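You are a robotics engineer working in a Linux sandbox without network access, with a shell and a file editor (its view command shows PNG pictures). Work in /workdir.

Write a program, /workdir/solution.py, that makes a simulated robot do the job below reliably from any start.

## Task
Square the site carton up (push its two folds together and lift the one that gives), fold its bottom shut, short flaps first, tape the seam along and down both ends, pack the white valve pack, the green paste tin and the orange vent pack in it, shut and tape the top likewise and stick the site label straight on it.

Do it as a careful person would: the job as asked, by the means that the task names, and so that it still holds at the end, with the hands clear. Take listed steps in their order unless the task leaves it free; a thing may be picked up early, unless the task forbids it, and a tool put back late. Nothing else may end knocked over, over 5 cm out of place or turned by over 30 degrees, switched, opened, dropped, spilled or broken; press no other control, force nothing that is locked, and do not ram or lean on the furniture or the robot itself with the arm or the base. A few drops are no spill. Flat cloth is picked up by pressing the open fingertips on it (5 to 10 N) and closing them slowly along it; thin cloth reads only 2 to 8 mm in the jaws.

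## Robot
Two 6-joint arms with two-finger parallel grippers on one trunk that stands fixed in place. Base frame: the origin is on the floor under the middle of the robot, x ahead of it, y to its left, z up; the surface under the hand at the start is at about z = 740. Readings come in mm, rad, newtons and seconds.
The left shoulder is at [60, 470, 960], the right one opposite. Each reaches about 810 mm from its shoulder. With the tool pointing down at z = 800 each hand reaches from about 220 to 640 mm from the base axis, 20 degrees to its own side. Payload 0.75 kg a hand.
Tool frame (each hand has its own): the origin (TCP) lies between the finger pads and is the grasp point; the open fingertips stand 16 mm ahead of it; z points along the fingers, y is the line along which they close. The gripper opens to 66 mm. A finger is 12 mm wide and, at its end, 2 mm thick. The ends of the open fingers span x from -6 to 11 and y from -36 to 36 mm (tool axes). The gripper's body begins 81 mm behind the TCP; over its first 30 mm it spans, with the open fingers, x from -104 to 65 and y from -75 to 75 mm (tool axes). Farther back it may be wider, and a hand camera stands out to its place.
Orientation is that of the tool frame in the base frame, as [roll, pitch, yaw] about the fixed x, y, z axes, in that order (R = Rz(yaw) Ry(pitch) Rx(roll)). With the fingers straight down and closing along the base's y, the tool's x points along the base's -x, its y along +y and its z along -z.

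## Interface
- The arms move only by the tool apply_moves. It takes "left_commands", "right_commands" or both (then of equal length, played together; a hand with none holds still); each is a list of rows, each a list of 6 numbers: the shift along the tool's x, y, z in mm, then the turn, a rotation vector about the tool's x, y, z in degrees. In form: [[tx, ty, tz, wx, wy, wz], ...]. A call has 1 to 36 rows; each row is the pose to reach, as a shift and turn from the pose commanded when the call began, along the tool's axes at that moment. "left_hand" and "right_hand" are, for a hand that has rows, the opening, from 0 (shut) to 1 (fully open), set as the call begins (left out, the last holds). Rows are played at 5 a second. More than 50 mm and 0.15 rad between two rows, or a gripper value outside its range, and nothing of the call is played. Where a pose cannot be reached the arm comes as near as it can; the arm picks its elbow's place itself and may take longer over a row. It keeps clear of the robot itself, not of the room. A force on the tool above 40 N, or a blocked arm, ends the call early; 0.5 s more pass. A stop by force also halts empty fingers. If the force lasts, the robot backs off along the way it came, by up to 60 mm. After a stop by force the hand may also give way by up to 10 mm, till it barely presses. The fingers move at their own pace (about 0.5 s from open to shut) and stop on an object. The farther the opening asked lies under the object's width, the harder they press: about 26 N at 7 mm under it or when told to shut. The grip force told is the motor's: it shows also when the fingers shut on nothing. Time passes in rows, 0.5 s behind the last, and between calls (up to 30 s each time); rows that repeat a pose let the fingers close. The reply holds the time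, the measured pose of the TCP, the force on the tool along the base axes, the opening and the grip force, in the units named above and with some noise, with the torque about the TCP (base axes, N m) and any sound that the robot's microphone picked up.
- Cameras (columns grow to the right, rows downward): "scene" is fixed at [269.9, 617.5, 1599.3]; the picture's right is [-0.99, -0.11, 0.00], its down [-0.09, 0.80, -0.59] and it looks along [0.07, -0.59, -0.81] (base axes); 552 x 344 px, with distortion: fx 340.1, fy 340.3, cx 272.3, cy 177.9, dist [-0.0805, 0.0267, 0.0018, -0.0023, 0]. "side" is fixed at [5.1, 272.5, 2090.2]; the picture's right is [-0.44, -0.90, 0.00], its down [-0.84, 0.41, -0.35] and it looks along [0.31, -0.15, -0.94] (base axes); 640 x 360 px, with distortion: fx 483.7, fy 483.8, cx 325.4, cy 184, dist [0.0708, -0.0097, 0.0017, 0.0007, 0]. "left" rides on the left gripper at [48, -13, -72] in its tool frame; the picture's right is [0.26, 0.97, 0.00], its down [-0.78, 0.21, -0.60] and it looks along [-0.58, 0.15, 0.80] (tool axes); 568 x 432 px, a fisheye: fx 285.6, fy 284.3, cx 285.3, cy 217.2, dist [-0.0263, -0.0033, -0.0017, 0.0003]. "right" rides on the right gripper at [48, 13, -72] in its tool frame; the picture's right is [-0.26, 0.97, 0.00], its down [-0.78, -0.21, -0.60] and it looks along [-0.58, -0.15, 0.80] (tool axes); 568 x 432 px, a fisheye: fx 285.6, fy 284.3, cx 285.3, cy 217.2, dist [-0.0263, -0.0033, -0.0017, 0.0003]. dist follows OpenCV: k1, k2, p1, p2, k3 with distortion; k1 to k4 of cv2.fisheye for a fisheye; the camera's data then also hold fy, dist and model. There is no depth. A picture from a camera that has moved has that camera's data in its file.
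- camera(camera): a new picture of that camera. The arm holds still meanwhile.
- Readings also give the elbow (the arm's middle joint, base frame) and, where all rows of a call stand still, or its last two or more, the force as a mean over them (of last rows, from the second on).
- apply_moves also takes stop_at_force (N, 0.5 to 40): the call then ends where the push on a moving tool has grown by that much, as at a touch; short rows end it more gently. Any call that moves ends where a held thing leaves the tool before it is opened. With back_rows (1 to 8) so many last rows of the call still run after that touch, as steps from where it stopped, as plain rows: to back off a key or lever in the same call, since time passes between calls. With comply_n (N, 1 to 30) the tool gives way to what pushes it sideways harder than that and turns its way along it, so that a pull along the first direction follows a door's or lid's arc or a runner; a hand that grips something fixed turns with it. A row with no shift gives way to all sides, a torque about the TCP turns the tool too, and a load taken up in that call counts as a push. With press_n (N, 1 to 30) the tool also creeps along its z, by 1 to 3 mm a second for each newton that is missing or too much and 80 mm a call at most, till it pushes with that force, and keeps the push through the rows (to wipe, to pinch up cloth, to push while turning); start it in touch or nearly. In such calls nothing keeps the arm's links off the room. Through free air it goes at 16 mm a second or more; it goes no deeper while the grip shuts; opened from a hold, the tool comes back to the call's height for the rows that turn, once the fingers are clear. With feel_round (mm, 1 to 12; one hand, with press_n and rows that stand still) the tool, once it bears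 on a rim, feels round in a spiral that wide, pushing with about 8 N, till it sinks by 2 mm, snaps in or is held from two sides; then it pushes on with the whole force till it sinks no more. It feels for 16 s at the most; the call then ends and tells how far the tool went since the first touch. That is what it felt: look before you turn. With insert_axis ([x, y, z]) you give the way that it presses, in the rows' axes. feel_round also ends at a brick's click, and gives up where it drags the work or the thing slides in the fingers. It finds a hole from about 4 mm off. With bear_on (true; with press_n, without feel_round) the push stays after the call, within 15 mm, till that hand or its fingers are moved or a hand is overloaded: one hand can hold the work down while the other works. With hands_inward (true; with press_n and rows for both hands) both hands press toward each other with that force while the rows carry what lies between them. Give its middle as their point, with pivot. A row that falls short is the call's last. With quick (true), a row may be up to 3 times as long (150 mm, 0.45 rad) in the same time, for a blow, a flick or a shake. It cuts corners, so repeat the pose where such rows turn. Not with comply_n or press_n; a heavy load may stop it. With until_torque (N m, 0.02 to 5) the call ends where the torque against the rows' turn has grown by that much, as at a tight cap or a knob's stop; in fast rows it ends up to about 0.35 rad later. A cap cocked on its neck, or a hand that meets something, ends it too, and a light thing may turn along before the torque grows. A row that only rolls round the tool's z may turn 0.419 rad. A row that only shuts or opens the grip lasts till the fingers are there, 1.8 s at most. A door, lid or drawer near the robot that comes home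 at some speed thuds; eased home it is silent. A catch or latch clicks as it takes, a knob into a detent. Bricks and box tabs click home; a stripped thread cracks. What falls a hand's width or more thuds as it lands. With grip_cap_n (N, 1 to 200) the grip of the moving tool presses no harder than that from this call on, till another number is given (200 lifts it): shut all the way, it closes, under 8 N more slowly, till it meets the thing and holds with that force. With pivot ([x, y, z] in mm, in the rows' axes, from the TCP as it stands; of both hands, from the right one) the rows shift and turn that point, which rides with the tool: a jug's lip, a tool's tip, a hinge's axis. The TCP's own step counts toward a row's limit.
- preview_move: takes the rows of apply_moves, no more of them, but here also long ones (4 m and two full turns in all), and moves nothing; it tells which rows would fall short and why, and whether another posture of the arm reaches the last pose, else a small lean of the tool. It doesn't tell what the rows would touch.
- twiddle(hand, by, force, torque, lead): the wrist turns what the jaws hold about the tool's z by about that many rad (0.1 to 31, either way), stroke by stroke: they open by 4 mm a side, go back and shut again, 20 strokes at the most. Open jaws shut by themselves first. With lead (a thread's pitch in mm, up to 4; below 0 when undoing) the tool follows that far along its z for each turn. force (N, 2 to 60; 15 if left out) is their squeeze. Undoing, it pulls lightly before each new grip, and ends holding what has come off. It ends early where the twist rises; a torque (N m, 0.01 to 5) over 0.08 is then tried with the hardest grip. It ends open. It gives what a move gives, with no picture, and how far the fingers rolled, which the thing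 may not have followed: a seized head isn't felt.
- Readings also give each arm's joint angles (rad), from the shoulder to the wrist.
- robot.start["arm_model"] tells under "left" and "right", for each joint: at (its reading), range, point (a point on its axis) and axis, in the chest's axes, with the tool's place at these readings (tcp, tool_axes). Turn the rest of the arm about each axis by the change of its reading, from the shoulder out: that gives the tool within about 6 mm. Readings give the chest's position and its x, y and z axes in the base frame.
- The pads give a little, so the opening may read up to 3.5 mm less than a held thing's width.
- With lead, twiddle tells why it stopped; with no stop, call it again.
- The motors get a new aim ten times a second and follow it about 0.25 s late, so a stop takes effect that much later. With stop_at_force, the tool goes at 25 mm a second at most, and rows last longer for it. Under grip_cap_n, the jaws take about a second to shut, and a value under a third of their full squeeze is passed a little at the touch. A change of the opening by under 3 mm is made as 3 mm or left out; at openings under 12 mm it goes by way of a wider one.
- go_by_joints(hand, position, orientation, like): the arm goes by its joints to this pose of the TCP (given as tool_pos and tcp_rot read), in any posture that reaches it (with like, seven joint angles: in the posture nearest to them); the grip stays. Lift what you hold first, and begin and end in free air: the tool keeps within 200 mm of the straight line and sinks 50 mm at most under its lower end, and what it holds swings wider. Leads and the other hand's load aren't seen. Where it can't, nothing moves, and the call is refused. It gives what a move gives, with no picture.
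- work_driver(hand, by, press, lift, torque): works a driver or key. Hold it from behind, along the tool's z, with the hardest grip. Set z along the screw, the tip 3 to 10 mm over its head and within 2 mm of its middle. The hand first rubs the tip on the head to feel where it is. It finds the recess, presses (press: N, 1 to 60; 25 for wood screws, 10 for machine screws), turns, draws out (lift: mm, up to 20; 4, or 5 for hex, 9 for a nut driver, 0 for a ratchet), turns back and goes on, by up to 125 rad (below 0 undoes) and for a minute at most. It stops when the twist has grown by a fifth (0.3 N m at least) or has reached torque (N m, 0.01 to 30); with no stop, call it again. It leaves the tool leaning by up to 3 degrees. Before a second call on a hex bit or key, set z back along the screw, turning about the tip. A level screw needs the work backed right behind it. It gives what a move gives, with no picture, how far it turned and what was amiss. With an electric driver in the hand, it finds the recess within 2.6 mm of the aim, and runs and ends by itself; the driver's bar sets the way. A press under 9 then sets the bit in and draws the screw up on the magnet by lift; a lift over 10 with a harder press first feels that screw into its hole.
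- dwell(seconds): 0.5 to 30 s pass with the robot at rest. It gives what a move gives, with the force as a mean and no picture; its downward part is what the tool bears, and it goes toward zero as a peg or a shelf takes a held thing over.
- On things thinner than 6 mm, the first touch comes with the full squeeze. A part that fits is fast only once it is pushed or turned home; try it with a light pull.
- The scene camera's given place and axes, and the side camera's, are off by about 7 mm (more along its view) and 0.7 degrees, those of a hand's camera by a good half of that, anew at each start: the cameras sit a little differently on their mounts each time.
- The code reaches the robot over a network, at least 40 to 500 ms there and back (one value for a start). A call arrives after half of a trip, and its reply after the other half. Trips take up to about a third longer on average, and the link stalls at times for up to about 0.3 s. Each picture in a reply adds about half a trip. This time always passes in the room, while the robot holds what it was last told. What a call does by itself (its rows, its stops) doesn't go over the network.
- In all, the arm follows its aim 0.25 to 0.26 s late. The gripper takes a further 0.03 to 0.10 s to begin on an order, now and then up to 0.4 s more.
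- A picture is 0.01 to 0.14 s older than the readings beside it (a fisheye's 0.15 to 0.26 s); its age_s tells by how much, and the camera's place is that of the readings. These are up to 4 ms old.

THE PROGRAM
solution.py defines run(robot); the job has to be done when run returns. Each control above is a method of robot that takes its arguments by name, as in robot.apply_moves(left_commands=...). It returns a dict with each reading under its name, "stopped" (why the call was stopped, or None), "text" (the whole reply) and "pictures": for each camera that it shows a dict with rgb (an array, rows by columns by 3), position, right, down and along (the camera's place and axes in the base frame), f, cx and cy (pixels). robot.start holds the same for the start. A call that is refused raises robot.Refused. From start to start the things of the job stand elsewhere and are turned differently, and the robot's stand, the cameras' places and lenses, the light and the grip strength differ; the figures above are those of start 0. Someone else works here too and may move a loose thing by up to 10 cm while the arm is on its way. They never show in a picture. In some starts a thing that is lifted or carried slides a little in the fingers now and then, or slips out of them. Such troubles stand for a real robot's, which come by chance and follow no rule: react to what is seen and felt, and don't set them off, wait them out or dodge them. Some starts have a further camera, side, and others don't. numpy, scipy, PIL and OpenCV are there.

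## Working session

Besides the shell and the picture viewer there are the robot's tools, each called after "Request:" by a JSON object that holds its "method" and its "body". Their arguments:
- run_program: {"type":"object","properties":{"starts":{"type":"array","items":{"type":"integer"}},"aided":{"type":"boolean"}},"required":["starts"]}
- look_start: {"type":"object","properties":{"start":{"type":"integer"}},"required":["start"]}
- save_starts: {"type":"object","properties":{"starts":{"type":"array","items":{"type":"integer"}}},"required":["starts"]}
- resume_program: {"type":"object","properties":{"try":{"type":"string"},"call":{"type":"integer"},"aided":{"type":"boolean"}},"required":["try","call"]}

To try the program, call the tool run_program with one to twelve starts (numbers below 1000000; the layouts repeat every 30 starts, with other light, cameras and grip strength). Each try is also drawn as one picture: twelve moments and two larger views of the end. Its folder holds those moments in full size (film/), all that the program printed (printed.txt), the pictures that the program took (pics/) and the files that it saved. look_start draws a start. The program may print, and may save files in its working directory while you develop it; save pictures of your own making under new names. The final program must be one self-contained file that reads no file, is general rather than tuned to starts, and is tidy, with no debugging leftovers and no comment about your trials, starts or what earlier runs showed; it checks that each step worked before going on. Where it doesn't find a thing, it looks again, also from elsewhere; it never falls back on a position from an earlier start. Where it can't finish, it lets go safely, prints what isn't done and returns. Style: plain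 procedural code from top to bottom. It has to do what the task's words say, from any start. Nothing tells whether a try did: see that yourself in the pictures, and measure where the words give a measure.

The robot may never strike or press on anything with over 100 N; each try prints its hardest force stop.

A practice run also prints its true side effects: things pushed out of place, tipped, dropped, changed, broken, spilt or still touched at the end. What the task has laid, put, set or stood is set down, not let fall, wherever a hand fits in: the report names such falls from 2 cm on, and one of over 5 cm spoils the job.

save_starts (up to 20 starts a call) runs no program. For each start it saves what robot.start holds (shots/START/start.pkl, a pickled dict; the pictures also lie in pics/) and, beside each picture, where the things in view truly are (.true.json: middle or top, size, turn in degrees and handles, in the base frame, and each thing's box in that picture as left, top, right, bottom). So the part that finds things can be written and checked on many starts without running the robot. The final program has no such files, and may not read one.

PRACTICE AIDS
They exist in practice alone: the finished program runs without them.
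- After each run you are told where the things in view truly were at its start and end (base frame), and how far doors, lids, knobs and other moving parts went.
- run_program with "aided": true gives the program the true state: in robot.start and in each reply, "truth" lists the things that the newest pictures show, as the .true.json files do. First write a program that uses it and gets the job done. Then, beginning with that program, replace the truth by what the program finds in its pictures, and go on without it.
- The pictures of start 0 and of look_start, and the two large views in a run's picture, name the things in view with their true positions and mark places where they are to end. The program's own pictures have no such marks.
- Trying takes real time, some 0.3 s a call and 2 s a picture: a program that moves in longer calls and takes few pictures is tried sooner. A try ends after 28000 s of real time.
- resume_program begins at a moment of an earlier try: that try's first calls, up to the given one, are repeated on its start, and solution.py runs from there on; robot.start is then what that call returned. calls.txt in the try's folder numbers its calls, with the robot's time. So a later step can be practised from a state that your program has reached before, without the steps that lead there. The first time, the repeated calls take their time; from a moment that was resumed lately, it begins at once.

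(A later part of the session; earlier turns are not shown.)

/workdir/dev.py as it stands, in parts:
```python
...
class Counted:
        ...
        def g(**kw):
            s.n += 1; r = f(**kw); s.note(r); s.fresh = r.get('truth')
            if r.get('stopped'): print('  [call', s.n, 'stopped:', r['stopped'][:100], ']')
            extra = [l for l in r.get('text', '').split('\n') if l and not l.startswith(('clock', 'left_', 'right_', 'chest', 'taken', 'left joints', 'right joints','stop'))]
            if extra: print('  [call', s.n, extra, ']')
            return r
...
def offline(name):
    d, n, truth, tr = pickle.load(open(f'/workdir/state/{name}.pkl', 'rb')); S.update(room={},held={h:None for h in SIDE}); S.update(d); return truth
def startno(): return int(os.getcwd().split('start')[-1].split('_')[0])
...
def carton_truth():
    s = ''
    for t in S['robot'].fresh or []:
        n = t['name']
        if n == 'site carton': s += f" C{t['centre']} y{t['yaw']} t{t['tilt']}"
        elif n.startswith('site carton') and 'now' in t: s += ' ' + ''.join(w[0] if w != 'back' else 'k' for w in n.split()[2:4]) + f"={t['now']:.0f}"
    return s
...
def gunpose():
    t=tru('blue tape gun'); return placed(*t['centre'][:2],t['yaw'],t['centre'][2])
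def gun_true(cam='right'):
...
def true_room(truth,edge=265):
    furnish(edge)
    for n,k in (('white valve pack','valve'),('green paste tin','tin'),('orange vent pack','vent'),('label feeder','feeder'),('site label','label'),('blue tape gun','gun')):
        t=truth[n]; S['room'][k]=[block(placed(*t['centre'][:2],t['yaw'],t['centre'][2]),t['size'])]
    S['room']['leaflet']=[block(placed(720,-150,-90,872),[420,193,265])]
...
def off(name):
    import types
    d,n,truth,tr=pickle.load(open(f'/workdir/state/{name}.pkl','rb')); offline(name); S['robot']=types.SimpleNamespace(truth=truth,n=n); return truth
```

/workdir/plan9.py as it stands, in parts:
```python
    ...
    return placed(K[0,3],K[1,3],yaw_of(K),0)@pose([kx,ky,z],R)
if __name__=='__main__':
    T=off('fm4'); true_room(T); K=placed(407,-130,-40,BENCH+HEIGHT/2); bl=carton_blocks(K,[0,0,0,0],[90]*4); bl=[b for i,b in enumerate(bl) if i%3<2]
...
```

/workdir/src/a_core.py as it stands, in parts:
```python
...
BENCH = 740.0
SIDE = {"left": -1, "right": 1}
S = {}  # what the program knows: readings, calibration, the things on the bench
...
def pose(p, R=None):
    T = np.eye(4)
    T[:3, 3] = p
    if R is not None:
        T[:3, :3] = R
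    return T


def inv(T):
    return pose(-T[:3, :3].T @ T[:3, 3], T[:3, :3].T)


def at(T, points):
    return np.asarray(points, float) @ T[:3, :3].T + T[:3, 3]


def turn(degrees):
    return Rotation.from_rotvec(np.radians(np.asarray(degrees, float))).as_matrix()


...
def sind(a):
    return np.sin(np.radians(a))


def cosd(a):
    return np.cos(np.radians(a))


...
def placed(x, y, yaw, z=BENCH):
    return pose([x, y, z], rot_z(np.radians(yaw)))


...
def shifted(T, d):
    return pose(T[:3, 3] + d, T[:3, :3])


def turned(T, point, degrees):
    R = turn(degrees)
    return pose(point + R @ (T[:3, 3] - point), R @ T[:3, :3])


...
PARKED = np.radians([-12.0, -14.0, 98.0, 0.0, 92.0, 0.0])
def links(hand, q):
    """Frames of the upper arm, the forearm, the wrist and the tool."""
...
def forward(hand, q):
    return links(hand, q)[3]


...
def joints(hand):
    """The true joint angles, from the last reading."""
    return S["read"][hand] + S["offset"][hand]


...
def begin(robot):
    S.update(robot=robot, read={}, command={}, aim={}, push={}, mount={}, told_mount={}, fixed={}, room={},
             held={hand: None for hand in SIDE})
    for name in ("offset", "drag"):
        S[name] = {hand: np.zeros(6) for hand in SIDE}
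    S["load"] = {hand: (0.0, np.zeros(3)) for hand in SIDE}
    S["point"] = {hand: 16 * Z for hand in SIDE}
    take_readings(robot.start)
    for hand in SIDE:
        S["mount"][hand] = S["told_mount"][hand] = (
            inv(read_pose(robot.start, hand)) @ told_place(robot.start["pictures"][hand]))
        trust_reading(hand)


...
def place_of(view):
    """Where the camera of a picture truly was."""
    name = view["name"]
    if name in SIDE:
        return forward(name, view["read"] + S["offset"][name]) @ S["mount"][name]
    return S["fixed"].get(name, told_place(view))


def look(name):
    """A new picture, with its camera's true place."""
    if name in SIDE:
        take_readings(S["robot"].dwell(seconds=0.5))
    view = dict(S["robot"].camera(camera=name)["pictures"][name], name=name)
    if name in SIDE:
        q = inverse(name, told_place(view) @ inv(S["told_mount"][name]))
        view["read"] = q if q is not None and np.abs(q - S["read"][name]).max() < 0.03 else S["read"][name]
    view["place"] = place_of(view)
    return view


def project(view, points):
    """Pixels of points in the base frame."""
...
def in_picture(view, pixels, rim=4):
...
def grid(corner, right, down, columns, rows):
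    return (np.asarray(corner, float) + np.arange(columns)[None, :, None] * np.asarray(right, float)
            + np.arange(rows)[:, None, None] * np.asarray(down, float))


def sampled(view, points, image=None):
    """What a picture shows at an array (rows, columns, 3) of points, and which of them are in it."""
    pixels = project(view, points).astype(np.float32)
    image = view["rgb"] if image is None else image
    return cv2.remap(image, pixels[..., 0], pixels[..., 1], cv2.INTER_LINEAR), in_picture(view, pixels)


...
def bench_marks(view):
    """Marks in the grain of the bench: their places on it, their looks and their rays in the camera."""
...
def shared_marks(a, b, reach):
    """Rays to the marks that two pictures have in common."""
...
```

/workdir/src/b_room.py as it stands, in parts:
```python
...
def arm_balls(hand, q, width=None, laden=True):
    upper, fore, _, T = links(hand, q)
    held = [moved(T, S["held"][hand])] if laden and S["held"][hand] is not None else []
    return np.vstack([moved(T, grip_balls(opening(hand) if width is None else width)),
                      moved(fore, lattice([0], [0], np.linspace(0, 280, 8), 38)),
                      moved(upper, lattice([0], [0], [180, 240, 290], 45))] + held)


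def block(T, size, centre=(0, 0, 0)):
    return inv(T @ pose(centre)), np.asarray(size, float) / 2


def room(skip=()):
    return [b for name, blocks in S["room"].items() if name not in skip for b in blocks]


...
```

View /workdir/view/a.png

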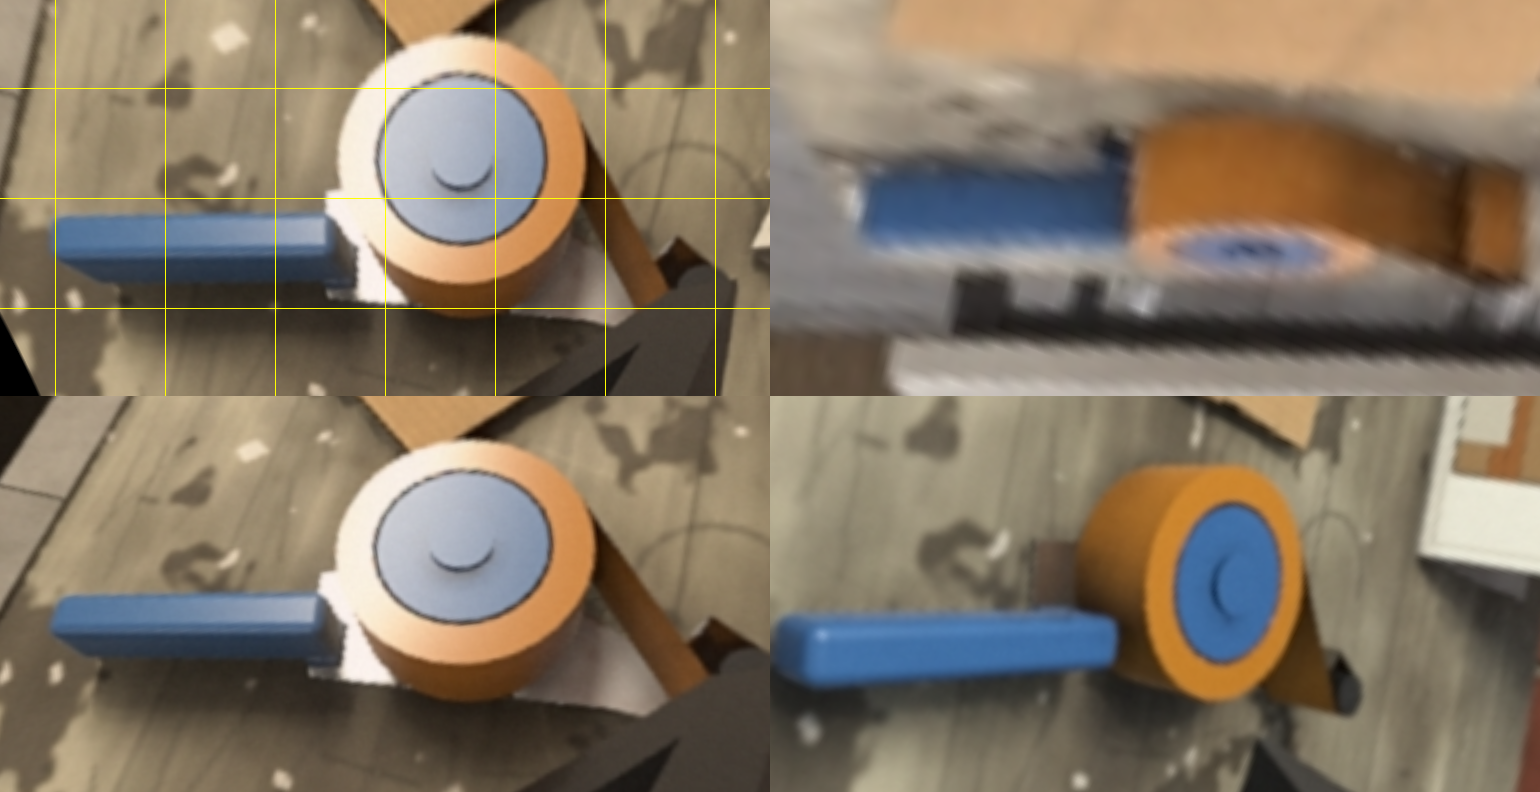

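```bash
cd /workdir && cat > src/d_sight.py <<'EOF'


# ---------------------------------------------------------------- fitting shapes to pictures

# Ranges of warmth, redness and lightness, each against the bench's own colour.
COLOURS = {"card": ([0.12, -0.25, -1.7], [1.2, 0.13, 0.6]), "tape": ([0.42, -0.4, -1.5], [1.5, -0.02, 0.8]),
           "orange": ([0.4, -0.12, -1.5], [1.6, 0.4, 0.6]), "green": ([-0.45, -1.5, -1.5], [0.2, -0.25, 0.8]),
           "blue": ([-1.5, -0.3, -1.5], [-0.3, 0.3, 0.6]), "white": ([-0.3, -0.1, 0.2], [-0.03, 0.15, 2.0]),
           "pale": ([-1.2, -0.15, -0.55], [-0.06, 0.2, 2.0]), "slate": ([-0.35, -0.1, -1.8], [-0.07, 0.15, -0.15])}


def tones(view):
    if "tones" not in view:
        logs = np.log((view["rgb"].astype(np.float32) + 4) / (S["white"][view["name"]] + 4))
        view["tones"] = (logs @ np.array([[0.64, 0.77, 0], [0.13, -1.41, 1], [-0.77, 0.64, 0]])).astype(np.float32)
    return view["tones"]


def likeness(shades, colour):
    low, high = COLOURS[colour]
    return np.clip(np.minimum(shades - low, high - shades) / [0.08, 0.08, 0.2] + 0.5, 0, 1).prod(-1)


def balance(views):
    """Take each camera's colour of the bench as its neutral."""
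    points = grid([360, -600, BENCH], 12 * X, 12 * Y, 25, 78)
    for name in {view["name"] for view in views}:
        seen = np.vstack([shades[inside] for view in views if view["name"] == name
                          for shades, inside in [sampled(view, points)]]).astype(np.float32)
        seen = seen[(seen.min(1) > 60) & (seen.max(1) < 1.45 * seen.min(1))]
        S["white"][name] = np.median(seen, 0)


def uncovered(view):
    """The pixels that show neither of the arms."""
    if "clear" not in view:
        clear = np.ones(view["rgb"].shape[:2], np.uint8)
        balls = view["arms"]
        near = at(inv(view["place"]), balls[:, :3])
        far = np.linalg.norm(near, axis=1)
        shown = (near[:, 2] > 0.3 * far) & (far > 1.3 * balls[:, 3] + 12)
        sizes = view["f"] * (balls[:, 3] + 3.5) / (far if view["model"] == "fisheye" else near[:, 2] + 1e-6) + 2
        for (u, v), size in zip(project(view, balls[shown, :3]), sizes[shown]):
            cv2.circle(clear, (int(u), int(v)), int(size), 0, -1)
        if view["name"] in SIDE:
            clear = cv2.morphologyEx(clear, cv2.MORPH_OPEN, np.ones((25, 25)))
        view["clear"] = clear
    return view["clear"]


def part(T, size, colour, centre=(0, 0, 0), corners=4):
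    """A box, or with more corners a cylinder about z: its frame, its outline, its half size and its colour."""
    a = (np.arange(corners) + 0.5) * 360 / corners
    ring = np.column_stack([cosd(a), sind(a)]) * (np.sqrt(2) if corners == 4 else 1.01)
    return T @ pose(centre), ring * np.array(size[:2]) / 2, np.array(size, float) / 2, colour


def as_blocks(parts):
    return [(inv(T), half) for T, _, half, _ in parts]


def first_hits(eye, points, blocks):
    """For each block and point: at what share of the way from the eye to the point its ray meets the block."""
    back, half = np.array([b[0] for b in blocks]), np.array([b[1] for b in blocks])[:, None]
    start = (back[:, :3, :3] @ eye + back[:, :3, 3])[:, None]
    way = (points - eye) @ back[:, :3, :3].transpose(0, 2, 1) + 1e-9
    a, b = (-half - start) / way, (half - start) / way
    enter, leave = np.minimum(a, b).max(2), np.maximum(a, b).min(2)
    return np.where((enter < leave) & (enter > 0), enter, np.inf)


def rim_points(parts, eye, spacing):
    """Points along the parts' rims as the eye sees them: part numbers, places and directions in each part."""
    out = []
    for k, (T, ring, half, _) in enumerate(parts):
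        e = at(inv(T), eye)
        along = np.roll(ring, -1, 0) - ring
        facing = along[:, 1] * (e[0] - ring[:, 0]) > along[:, 0] * (e[1] - ring[:, 1])
        rims = [(np.r_[ring[i], z], np.r_[along[i], 0]) for z in (-half[2], half[2])
                for i in np.flatnonzero(facing != ((e[2] - z) * z > 0))]
        rims += [(np.r_[ring[i], -half[2]], 2 * half[2] * Z) for i in np.flatnonzero(facing != np.roll(facing, 1))]
        for start, way in rims:
            count = round(np.linalg.norm(way) / spacing + 0.2)
            out += [(k, *(start + way * (i + 0.5) / count), *way) for i in range(count)]
    out = np.array(out).reshape(-1, 7)
    return out[:, 0].astype(int), out[:, 1:4], out[:, 4:]


def carried(parts, index, local):
    frames = np.array([p[0] for p in parts])[index]
    return np.einsum("nij,nj->ni", frames[:, :3, :3], local) + frames[:, :3, 3]


def rim_profiles(parts, view, others, reach, spacing):
    """How much like a rim the picture looks at each step across the visible rims of some parts."""
    eye = view["place"][:3, 3]
    index, local, along = rim_points(parts, eye, spacing)
    points = carried(parts, index, local)
    outward = np.cross(carried(parts, index, local + along) - points, points - eye)
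    outward /= np.linalg.norm(outward, axis=1)[:, None] + 1e-9
    outward *= np.sign((outward * (points - carried(parts, index, 0 * local))).sum(1))[:, None]
    hits = first_hits(eye, points + 3 * outward, as_blocks(parts) + others)
    hits[index, np.arange(len(index))] = np.inf
    pixels = project(view, points)
    keep = (hits.min(0) > 1.004) & in_picture(view, pixels, reach + 3) & (points[:, 2] > BENCH - 3)
    if not keep.any():
        return None
    index, local, pixels, hits = index[keep], local[keep], pixels[keep], hits[:len(parts), keep]
    run = project(view, carried(parts, index, local + 0.01 * along[keep])) - pixels
    run /= np.linalg.norm(run, axis=1)[:, None] + 1e-9
    normal = run[:, ::-1] * [1, -1]
    normal *= np.sign((normal * (project(view, (points + outward)[keep]) - pixels)).sum(1))[:, None]
    line = pixels[:, None] + np.arange(-reach - 2.5, reach + 3)[None, :, None] * normal[:, None]
    shades = sum(cv2.remap(tones(view), *(line + side * run[:, None]).astype(np.float32).transpose(2, 0, 1),
                           cv2.INTER_LINEAR) for side in (-1.5, -0.5, 0.5, 1.5)) / 4
    clear = cv2.remap(uncovered(view), *line.astype(np.float32).transpose(2, 0, 1), cv2.INTER_NEAREST)
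    colours = np.array([p[3] for p in parts])
    like = np.zeros(clear.shape)
    for colour in set(colours[index]):
        like[colours[index] == colour] = likeness(shades[colours[index] == colour], colour)
    step = np.linalg.norm((shades[:, 3:-2] - shades[:, 2:-3] + 0.5 * (shades[:, 4:-1] - shades[:, 1:-4])) * [2, 2, 1], axis=2)
    inner, outer = (like[:, :-5] + like[:, 1:-4]) / 2, (like[:, 4:-1] + like[:, 5:]) / 2
    free = ~(np.isfinite(hits) & (colours[:, None] == colours[index])).any(0)
    gate = np.where(free[:, None], 0.15 + 0.15 * inner + 0.7 * np.maximum(inner - outer, 0), 0.5 * inner)
    seen = (clear[:, :-5] & clear[:, 5:]) > 0
    shown = seen[:, reach]
    return dict(index=index[shown], local=local[shown], pixels=pixels[shown], normal=normal[shown], free=free[shown],
                step=step[shown], score=(gate * step / (step + 0.15) * seen)[shown])


def fit(shape, guess, spread, views, skip=(), doubt=15.0, spacing=12.0):
    """Adjust the numbers of a shape till its rims lie on those in the pictures.

    Returns the numbers, the share of the outline that was found, and how far each number may be off."""
    guess, spread = np.array(guess, float), np.array(spread, float)
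    numbers, others, found, sure = guess.copy(), room(("bench", "stand", *skip)), 0.0, np.diag(spread ** -2.0)
    for span in [d for d in (doubt, doubt, doubt / 2, doubt / 4) if d > 4] + [3.0, 3.0]:
        parts, rows = shape(numbers), []
        nudged = [shape(numbers + d) for d in np.eye(len(numbers)) * 0.05]
        for view in views:
            scale = view["f"] / np.linalg.norm(parts[0][0][:3, 3] - view["place"][:3, 3])
            reach = int(np.clip(span * scale, 3, 30))
            rim = rim_profiles(parts, view, others, reach, spacing)
            if not rim or not len(rim["index"]):
                continue
            n, step = np.arange(len(rim["index"])), rim["step"]
            peak = (step >= np.roll(step, 1, 1)) & (step >= np.roll(step, -1, 1))
            peak[:, [0, -1]] = False
            score = rim["score"] * peak * np.exp(-0.5 * np.linspace(-1, 1, 2 * reach + 1) ** 2)
            best = np.clip(score.argmax(1), 1, 2 * reach - 1)
            a, b, c = (step[n, best + i] for i in (-1, 0, 1))
            miss = best - reach + np.clip(0.5 * (a - c) / (a - 2 * b + c - 1e-9), -0.5, 0.5)
            slope = [((project(view, carried(p, rim["index"], rim["local"])) - rim["pixels"]) * rim["normal"]).sum(1) * 20
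                     for p in nudged]
            noise = np.hypot(0.6, 0.8 * scale)
            rows.append(np.column_stack([miss / noise, score[n, best], rim["free"], np.full(len(n), reach / noise / 3),
                                         np.array(slope).T / noise]))
        if not rows:
            return numbers, 0.0, spread
        rows = np.vstack(rows)
        miss, strength, free, wide, slope = *rows[:, :4].T, rows[:, 4:]
        change = np.zeros(len(numbers))
        for tighten in (3, 2, 1, 1, 1):
            weight = 0.3 * strength / (1 + ((miss - slope @ change) / (tighten * wide)) ** 2) ** 2
            sure = slope.T @ (slope * weight[:, None]) + np.diag(spread ** -2.0)
            change = np.linalg.solve(sure, slope.T @ (miss * weight) + (guess - numbers) / spread ** 2)
        numbers = numbers + change
        found = (free * (strength > 0.25) * (np.abs(miss - slope @ change) < 2)).sum() / (free.sum() + 3)
    return numbers, found, np.sqrt(np.diag(np.linalg.inv(sure)))
EOF
python - <<'EOF'
s=open('/workdir/src/a_core.py').read()
s=s.replace('''    view["place"] = place_of(view)
    return view
''','''    view["place"] = place_of(view)
    view["arms"] = np.vstack([arm_balls(hand, joints(hand), laden=False) for hand in SIDE])
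    return view
''').replace("fixed={}, room={},","fixed={}, room={},\n             white={},").replace("white={},\n             held","white={}, held")
open('/workdir/src/a_core.py','w').write(s)
s=open('/workdir/dev.py').read()
s+='''
def survey_views(n):
    T=offline(f'cal{n}'); V=pickle.load(open(f'/workdir/data/views{n}.pkl','rb')); S['white']={}
    for v in V:
        if 'arms' not in v: v['arms']=np.vstack([arm_balls(h,v['read']+S['offset'][h] if v['name']==h else PARKED,66) for h in SIDE])
    balance(V); return T,V
def draw(view,parts,zoom=1,others=[]):
    im=view['rgb'][:,:,::-1].copy(); im[uncovered(view)==0]//=2; im[uncovered(view)==0,0]+=50; im=cv2.resize(im,None,fx=zoom,fy=zoom,interpolation=cv2.INTER_CUBIC)
    r=rim_profiles(parts,view,others,3,6.)
    if r:
        for p,f in zip(r['pixels'],r['free']): cv2.circle(im,tuple(int(x) for x in (p+.5)*zoom),1,(0,255,0) if f else (255,0,255),-1)
    return im
'''
open('/workdir/dev.py','w').write(s)
EOF
cat > /tmp/t.py <<'EOF'
import sys; sys.path.insert(0,'/workdir')
from dev import *
SH={'white valve pack':lambda T:[part(T,(95,48,38),'pale',(0,0,19))],'green paste tin':lambda T:[part(T,(53,53,36),'green',(0,0,18),16)],'orange vent pack':lambda T:[part(T,(60,42,32),'orange',(0,0,16))],
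 'site carton':lambda T:[part(T,(372,254,8),'card',(75,0,5))],'label feeder':lambda T:[part(T,(120,118,75),'slate',(0,0,37.5))],
 'blue tape gun':lambda T:[part(T,(126,22,32),'blue',(-90,-18,29)),part(T,(110,110,48),'tape',(31,7.5,29),24)]}
for n in (4,0,1,2,6,8,13,16,21):
    T,V=survey_views(n); out=''; t0=time.time()
    for k,sh in SH.items():
        t=T[k]; g=np.array([*t['centre'][:2],t['yaw']]); out+=' |'+k.split()[1][:3]
        for h in SIDE:
            vs=[v for v in V if v['name']==h and np.linalg.norm(v['place'][:2,3]-g[:2])<450]
            x,q,sd=fit(lambda p:sh(placed(*p)),g+[5,-4,4],[30,30,20],vs)
            if sd[0]<2: out+=' %s %4.1f %4.1f %4.1f q%d'%(h[0].upper(),*(x-g),q*10)
    print(n,out.replace('  ',' '),'%.1fs'%(time.time()-t0))
EOF
python /tmp/t.py
```

```text
4  |val L -1.7 -4.1 -0.3 q7 |pas L -3.0 -1.7 4.3 q7 R -3.8 0.5 5.0 q6 |ven L -1.2 -2.3 0.7 q7 R -2.1 -0.4 -3.0 q6 |car L -5.4 -6.7 -0.5 q6 R -3.0 -4.6 -0.8 q6 |fee L 7.6 -4.6 -1.1 q5 R 7.9 -3.6 -1.0 q6 |tap R -3.5 -1.8 -0.4 q5 0.4s
0  |val L -4.0 2.3 0.4 q6 R -3.3 -7.6 0.4 q4 |pas L -4.5 1.2 1.9 q7 |ven L -3.9 1.2 1.0 q6 |car L -4.7 0.3 0.9 q8 R -0.5 4.0 0.1 q6 |fee L -4.7 4.3 -0.7 q5 R 2.8 -7.7 -0.5 q4 |tap R 3.6 4.2 0.7 q6 0.3s
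1  |val L -0.6 1.9 1.1 q6 R -11.8 21.5 0.8 q5 |pas L -1.2 3.2 3.6 q8 R -1.3 6.2 6.4 q7 |ven L 1.0 2.1 1.0 q7 R 0.8 3.0 0.8 q6 |car L 4.3 -1.9 1.5 q7 R 2.6 1.7 1.1 q6 |fee L -1.0 4.2 1.5 q5 R 10.0 8.4 0.8 q6 |tap R 14.1 6.6 0.2 q7 0.3s
2  |val L -5.7 -6.6 -0.5 q8 R -4.7 -7.8 -0.6 q8 |pas L -6.9 -4.0 7.4 q7 R -7.7 -2.0 6.1 q8 |ven L -4.2 -3.9 0.4 q7 R -7.4 2.7 -3.0 q6 |car L -9.6 -11.0 -0.5 q7 R -8.0 -6.3 -0.6 q5 |fee L -5.8 -9.3 -0.9 q5 R 5.4 -6.0 -1.5 q7 |tap R -12.8 -2.6 -2.8 q4 0.3s
6  |val L 0.9 4.2 0.6 q7 R 0.9 4.4 1.4 q5 |pas L -0.0 4.9 1.1 q8 R 2.0 7.4 5.9 q7 |ven L 1.9 5.5 0.1 q8 R 2.4 6.6 0.3 q6 |car L 3.5 3.8 1.4 q8 R 2.5 3.3 1.9 q6 |fee L 11.4 4.9 0.1 q7 R 10.3 6.8 1.1 q7 |tap R 12.7 6.4 -0.7 q5 0.3s
8  |val L 0.6 -3.9 -0.6 q7 R -0.1 -2.0 0.4 q6 |pas L 0.5 -6.1 -0.8 q8 R 2.2 -4.1 2.7 q6 |ven L 3.1 -6.1 -0.5 q6 |car L -4.8 -7.3 0.1 q7 R -4.6 -7.1 -0.2 q5 |fee L 10.1 -8.1 -0.9 q7 |tap R -6.9 -4.5 -1.6 q6 0.3s
13  |val L -2.1 3.2 0.5 q8 R -3.0 4.0 0.6 q9 |pas L -4.5 3.6 2.8 q6 R -4.6 7.7 0.0 q7 |ven L -2.8 2.9 0.9 q8 R -2.7 4.7 1.7 q8 |car L 2.0 0.0 -0.5 q7 R -3.0 4.0 1.2 q7 |fee L 7.3 2.1 0.8 q6 R 6.2 4.1 0.3 q5 |tap R 4.6 8.0 1.1 q5 0.3s
16  |val L -2.2 1.6 -0.2 q7 R -2.4 0.8 0.3 q6 |pas L -2.8 1.5 7.4 q7 R -3.0 1.4 3.4 q4 |ven L -2.0 2.2 0.4 q7 R -2.9 1.7 0.7 q5 |car L 0.1 0.8 2.2 q8 R -0.6 0.3 1.2 q6 |fee L 7.3 -0.8 -0.3 q5 R 7.0 3.0 0.4 q2 |tap R 10.4 0.5 -0.2 q7 0.3s
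21  |val L -2.7 -0.8 -0.5 q8 R -2.2 -1.6 -0.4 q6 |pas L -3.0 -0.3 8.2 q7 R 0.8 3.3 8.0 q5 |ven L -1.8 -1.1 -1.3 q8 R -2.0 -0.5 -0.2 q8 |car L -1.7 -3.0 0.5 q9 R -2.2 -2.5 1.4 q6 |fee L 6.7 -1.5 0.6 q5 R 7.5 -0.3 -0.2 q5 |tap R 0.8 0.1 0.1 q6 0.3s
```

```bash
cd /workdir && cat > tools/calx.py <<'EOF'
import sys; sys.path.insert(0,'/workdir')
from dev import *
np.set_printoptions(precision=2)
SH={'white valve pack':lambda T:[part(T,(95,48,38),'pale',(0,0,19))],'green paste tin':lambda T:[part(T,(53,53,36),'green',(0,0,18),16)],'orange vent pack':lambda T:[part(T,(60,42,32),'orange',(0,0,16))]}
def data(n):
    T,V=survey_views(n); V=V[:14]; f=f'/workdir/data/m{n}.pkl'
    if not os.path.exists(f):
        marks=[bench_marks(v) for v in V]
        pairs=[(i,j,shared_marks(marks[i],marks[j],6)) for i in range(14) for j in range(i) if marks[i] and marks[j]]; pickle.dump([p for p in pairs if p[2]],open(f,'wb'))
    return T,V,pickle.load(open(f,'rb'))
def solve(n,extra,fixed={}):
    T,V,pairs=data(n)
    first,second=(np.concatenate([[p[k]]*len(p[2][0]) for p in pairs]) for k in(0,1)); ra,rb=(np.vstack([p[2][k] for p in pairs]) for k in(0,1))
    share=np.concatenate([[min(1.0,30/len(p[2][0]))]*len(p[2][0]) for p in pairs])
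    spread=np.r_[np.tile([2,1,1,2,2,2,4,4,4,.4,.4,.4],2),np.concatenate([extra[k] for k in extra] or [[]])]
    sg=[sag(v['name'],v['read']) for v in V]
    def places(e):
        x=dict(fixed); k=24
        for name in extra: x[name]=e[k:k+len(extra[name])]; k+=len(extra[name])
        out=[]
        for v,s in zip(V,sg):
            h=v['name']; i=int(h=='right'); d=e[12*i:12*i+12]; q=v['read']+np.radians(d[:6])
            if 'flex' in x: q=q+s*np.r_[0,x['flex'],0]
            if 'lash' in x: q=q+np.radians(np.tanh(s/SOFTNESS/.03)*np.r_[0,0,0,x['lash']])
            F=forward(h,q)@shifted(pose(0*Z,turn(d[9:]))@S['told_mount'][h],d[6:9])
            if 'base' in x: F=shifted(F,x['base'][3*i:3*i+3])
            if 'lean' in x: F=turned(F,np.array([60,-470*SIDE[h],960]),np.r_[x['lean'][2*i:2*i+2],0])
            if 'len' in x:
                L=links(h,q); F=shifted(F,x['len'][3*i]*L[0][:3,2]+x['len'][3*i+1]*L[1][:3,2]+x['len'][3*i+2]*L[0][:3,0])
            out.append(F)
        return np.array(out),x
    def mis(e):
        P,x=places(e); hits=[]; rg=0
        for idx,ray in((first,ra),(second,rb)):
            if 'f' in x:
                th=np.arctan2(np.hypot(ray[:,0],ray[:,1]),ray[:,2])*(1+x['f'][(idx>6)*1]/100); ray=np.c_[ray[:,:2]/np.hypot(ray[:,:1],ray[:,1:2])*np.sin(th)[:,None],np.cos(th)]
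            w=np.einsum('nij,nj->ni',P[idx,:3,:3],ray); w*=((BENCH-P[idx,2,3])/w[:,2])[:,None]; hits.append(P[idx,:2,3]+w[:,:2]); rg=rg+np.linalg.norm(w,axis=1)
        return (hits[0]-hits[1])*(600/rg)[:,None]
    e=np.r_[S['fit'][3],np.zeros(len(spread)-24)]
    for sc in(1,.7,.5,.5,.5):
        m=mis(e); w=np.repeat(share/(sc**2+(m**2).sum(1)),2); J=np.column_stack([(mis(e+d)-m).ravel()*1e3 for d in np.eye(len(e))/1e3])
        e=e-np.linalg.solve(J.T@(J*w[:,None])+np.diag(spread**-2.),J.T@(m.ravel()*w)+e/spread**2)
    P,x=places(e); err=[]
    for v,p in zip(V,P): v['place']=p
    for k,sh in SH.items():
        t=T[k]; g=np.array([*t['centre'][:2],t['yaw']]); vs=[v for v in V if np.linalg.norm(v['place'][:2,3]-g[:2])<450]
        err.append(fit(lambda p:sh(placed(*p)),g,[30,30,20],vs)[0][:2]-g[:2])
    return np.median(np.linalg.norm(mis(e),axis=1)),np.mean(err,0),e
if __name__=='__main__':
    for name,ex in(('none',{}),('flex',{'flex':[1]*4}),('lash',{'lash':[.5]*3}),('base',{'base':[4]*6}),('lean',{'lean':[.5]*4}),('len',{'len':[3]*6}),('f',{'f':[1,1]})):
        R=[solve(n,ex) for n in(4,0,1,2,6,8,13,16,21)]
        print(name,np.array([r[0] for r in R]),'err',np.array([np.linalg.norm(r[1]) for r in R]).round(1))
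        if ex: E=np.array([r[2][24:] for r in R]); print('    mean',E.mean(0),'sd',E.std(0))
EOF
python tools/calx.py
```

```text
Traceback (most recent call last):
  File "/workdir/tools/calx.py", line 51, in <module>
    R=[solve(n,ex) for n in(4,0,1,2,6,8,13,16,21)]
       ~~~~~^^^^^^
  File "/workdir/tools/calx.py", line 16, in solve
    sg=[sag(v['name'],v['read']) for v in V]
        ~~~^^^^^^^^^^^^^^^^^^^^^
  File "/workdir/src/a_core.py", line 169, in sag
    torque = np.cross(lever, -Z) - np.cross(at(tool, S["point"][hand]) - origin, push) / 1000
                                                     ~^^^^^^^^^
KeyError: 'point'
```

```bash
cd /workdir && sed -i "s/rb')); S.update(room={},held={h:None for h in SIDE}); S.update(d); return truth/rb')); S.update(room={},held={h:None for h in SIDE},point={h:16*Z for h in SIDE}); S.update(d); return truth/" dev.py && python tools/calx.py
```

```text
none [0.64 0.95 0.57 0.88 0.64 0.59 0.65 0.69 0.41] err [3.3 4.3 2.5 7.3 5.  5.7 4.8 3.  2.6]
flex [0.56 0.72 0.52 0.81 0.56 0.56 0.62 0.67 0.4 ] err [2.8 5.  2.4 6.9 4.8 6.  5.  2.5 2.5]
    mean [-0.02 -0.33 -0.03  0.01] sd [0.13 0.71 0.39 0.46]
lash [0.62 0.86 0.56 0.87 0.62 0.58 0.64 0.66 0.4 ] err [3.2 4.7 2.5 7.1 4.8 5.8 4.6 2.9 2.4]
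    mean [ 0.01  0.01 -0.  ] sd [0.04 0.02 0.04]
base [0.63 0.88 0.53 0.76 0.59 0.52 0.6  0.55 0.4 ] err [3.  4.2 1.8 7.  4.6 5.1 5.6 2.  2.5]
    mean [-0.01 -0.49  0.2   0.01  0.49 -0.14] sd [0.29 1.09 1.12 0.29 1.09 3.28]
lean [0.5  0.5  0.5  0.59 0.53 0.45 0.47 0.45 0.38] err [2.8 7.5 1.9 4.6 5.5 4.9 4.7 4.1 2.6]
    mean [ 0.06 -0.02  0.   -0.02] sd [0.16 0.33 0.14 0.65]
len [0.62 0.79 0.53 0.76 0.55 0.57 0.6  0.54 0.39] err [2.6 4.  2.7 8.6 4.9 7.1 5.8 4.2 2.8]
    mean [ 0.    0.08 -0.07  0.28  0.53 -0.17] sd [0.47 1.42 0.29 0.85 2.97 0.64]
f [0.66 0.91 0.58 0.89 0.63 0.59 0.61 0.69 0.39] err [3.1 5.8 2.6 6.7 4.8 5.7 4.4 3.  2.8]
    mean [-0.04 -0.11] sd [0.42 0.54]
```

```bash
cd /workdir && python - <<'EOF'
s=open('/workdir/tools/calx.py').read()
s=s.replace("            out.append(F)","""            if 'tw' in x:
                L=links(h,q); t=x['tw'][8*i:8*i+8]
                F=turned(F,L[2][:3,3],t[6]*L[2][:3,0]); F=turned(F,L[1][:3,3],t[0]*L[1][:3,0]+t[1]*L[1][:3,2]); F=turned(F,L[0][:3,3],t[2]*np.cross(L[0][:3,1],Z))
            if 'chest' in x: F=turned(F,np.array([60,0,960]),np.r_[x['chest'],0])
            out.append(F)""")
s=s[:s.index("    for name,ex in((")]+'''    le={'lean':[.5]*4}
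    for name,ex in(('chest',{'chest':[.5]*2}),('lean+base',{**le,'base':[4]*6}),('+len',{**le,'base':[4]*6,'len':[3]*6}),('+flex',{**le,'base':[4]*6,'flex':[1]*4}),('+tw',{**le,'base':[4]*6,'tw':[.4]*16}),('+f',{**le,'base':[4]*6,'f':[1,1]})):
        R=[solve(n,ex) for n in(4,0,1,2,6,8,13,16,21)]
        print(name,np.array([r[0] for r in R]),'err',np.array([np.linalg.norm(r[1]) for r in R]).round(1))
        E=np.array([r[2][24:] for r in R]); print('    mean',E.mean(0)[-16:],'\\n    sd',E.std(0)[-16:])
        if name=='lean+base': print(np.c_[E,[r[1] for r in R]].round(1)); print(np.array([r[2][:24] for r in R]).std(0))
'''
open('/workdir/tools/calx.py','w').write(s)
EOF
python tools/calx.py
```

```text
chest [0.53 0.57 0.54 0.62 0.54 0.55 0.54 0.62 0.4 ] err [2.3 7.6 2.5 5.6 4.9 6.8 4.2 4.2 2.7]
    mean [ 0.   -0.03] 
    sd [0.14 0.42]
lean+base [0.49 0.5  0.49 0.53 0.52 0.4  0.45 0.4  0.39] err [2.8 7.2 1.5 4.9 5.1 5.8 5.1 3.3 2.7]
    mean [ 0.11 -0.04 -0.05 -0.01 -0.02 -0.88  0.02  0.03  0.88  0.17] 
    sd [0.15 0.33 0.17 0.58 0.28 1.   0.15 0.28 1.   0.93]
[[ 0.1 -0.4  0.1 -0.1 -0.5 -0.9  0.2  0.5  0.9  0.2 -0.  -2.8]
 [ 0.3  0.6  0.1  1.  -0.2 -0.8 -0.1  0.2  0.8 -0.4 -7.1  1.5]
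 [-0.2  0.  -0.1  0.2  0.5 -0.3 -0.2 -0.5  0.3 -1.  -0.3  1.5]
 [-0.  -0.5 -0.3 -0.9 -0.  -1.1 -0.   0.   1.1  1.8 -2.1 -4.5]
 [ 0.1  0.3 -0.   0.1  0.1 -0.7 -0.1 -0.1  0.7 -0.6  0.2  5.1]
 [ 0.2 -0.2 -0.2 -0.8 -0.3 -2.8  0.2  0.4  2.8  0.8  3.7 -4.4]
 [ 0.3 -0.3  0.3 -0.2 -0.1  1.   0.   0.1 -1.   1.1 -2.8  4.3]
 [ 0.3  0.  -0.1  0.7  0.2 -2.  -0.2 -0.2  2.  -1.  -3.3 -0.2]
 [ 0.1  0.1 -0.1  0.   0.1 -0.3  0.2 -0.1  0.3  0.7 -2.7 -0.6]]
[0.73 0.41 0.15 1.5  1.22 2.61 2.33 2.81 4.37 0.23 0.22 0.1  0.62 0.5  0.38 1.9  1.25 2.06 3.79 3.76 4.41 0.36 0.14 0.08]
+len [0.49 0.47 0.49 0.52 0.51 0.39 0.45 0.4  0.38] err [3.  8.  2.  3.5 4.9 5.6 5.7 2.7 2.6]
    mean [ 0.08 -0.05 -0.05 -0.05  0.   -0.61 -0.14  0.01  0.61  0.71 -0.29 -0.11  0.24  0.3   0.81  0.07] 
    sd [0.14 0.32 0.16 0.59 0.28 0.79 0.35 0.28 0.78 1.21 0.61 0.42 0.77 0.34 0.68 0.76]
+flex [0.47 0.48 0.49 0.53 0.51 0.4  0.45 0.4  0.38] err [2.7 7.1 1.6 4.8 5.2 5.6 4.9 3.3 2.6]
    mean [ 0.12 -0.04 -0.06 -0.01 -0.02 -0.74  0.17  0.03  0.74  0.29 -0.03 -0.03 -0.02 -0.06] 
    sd [0.14 0.34 0.17 0.58 0.28 1.09 0.3  0.28 1.09 1.1  0.04 0.5  0.08 0.15]
+tw [0.45 0.48 0.44 0.52 0.51 0.39 0.44 0.36 0.38] err [2.8 7.2 1.8 4.8 5.2 5.1 5.  2.9 2.6]
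    mean [ 0.01  0.05  0.    0.    0.    0.   -0.04  0.   -0.01 -0.01 -0.02  0.    0.    0.   -0.03  0.  ] 
    sd [0.05 0.07 0.07 0.   0.   0.   0.07 0.   0.05 0.07 0.04 0.   0.   0.   0.04 0.  ]
+f [0.49 0.49 0.49 0.53 0.51 0.4  0.45 0.4  0.38] err [2.7 7.6 1.3 5.2 5.3 5.8 5.3 3.2 2.8]
    mean [ 0.11 -0.05 -0.05 -0.01 -0.02 -0.85 -0.01  0.03  0.85  0.19 -0.04  0.02] 
    sd [0.16 0.31 0.17 0.57 0.28 1.   0.21 0.28 1.   0.99 0.16 0.16]
```

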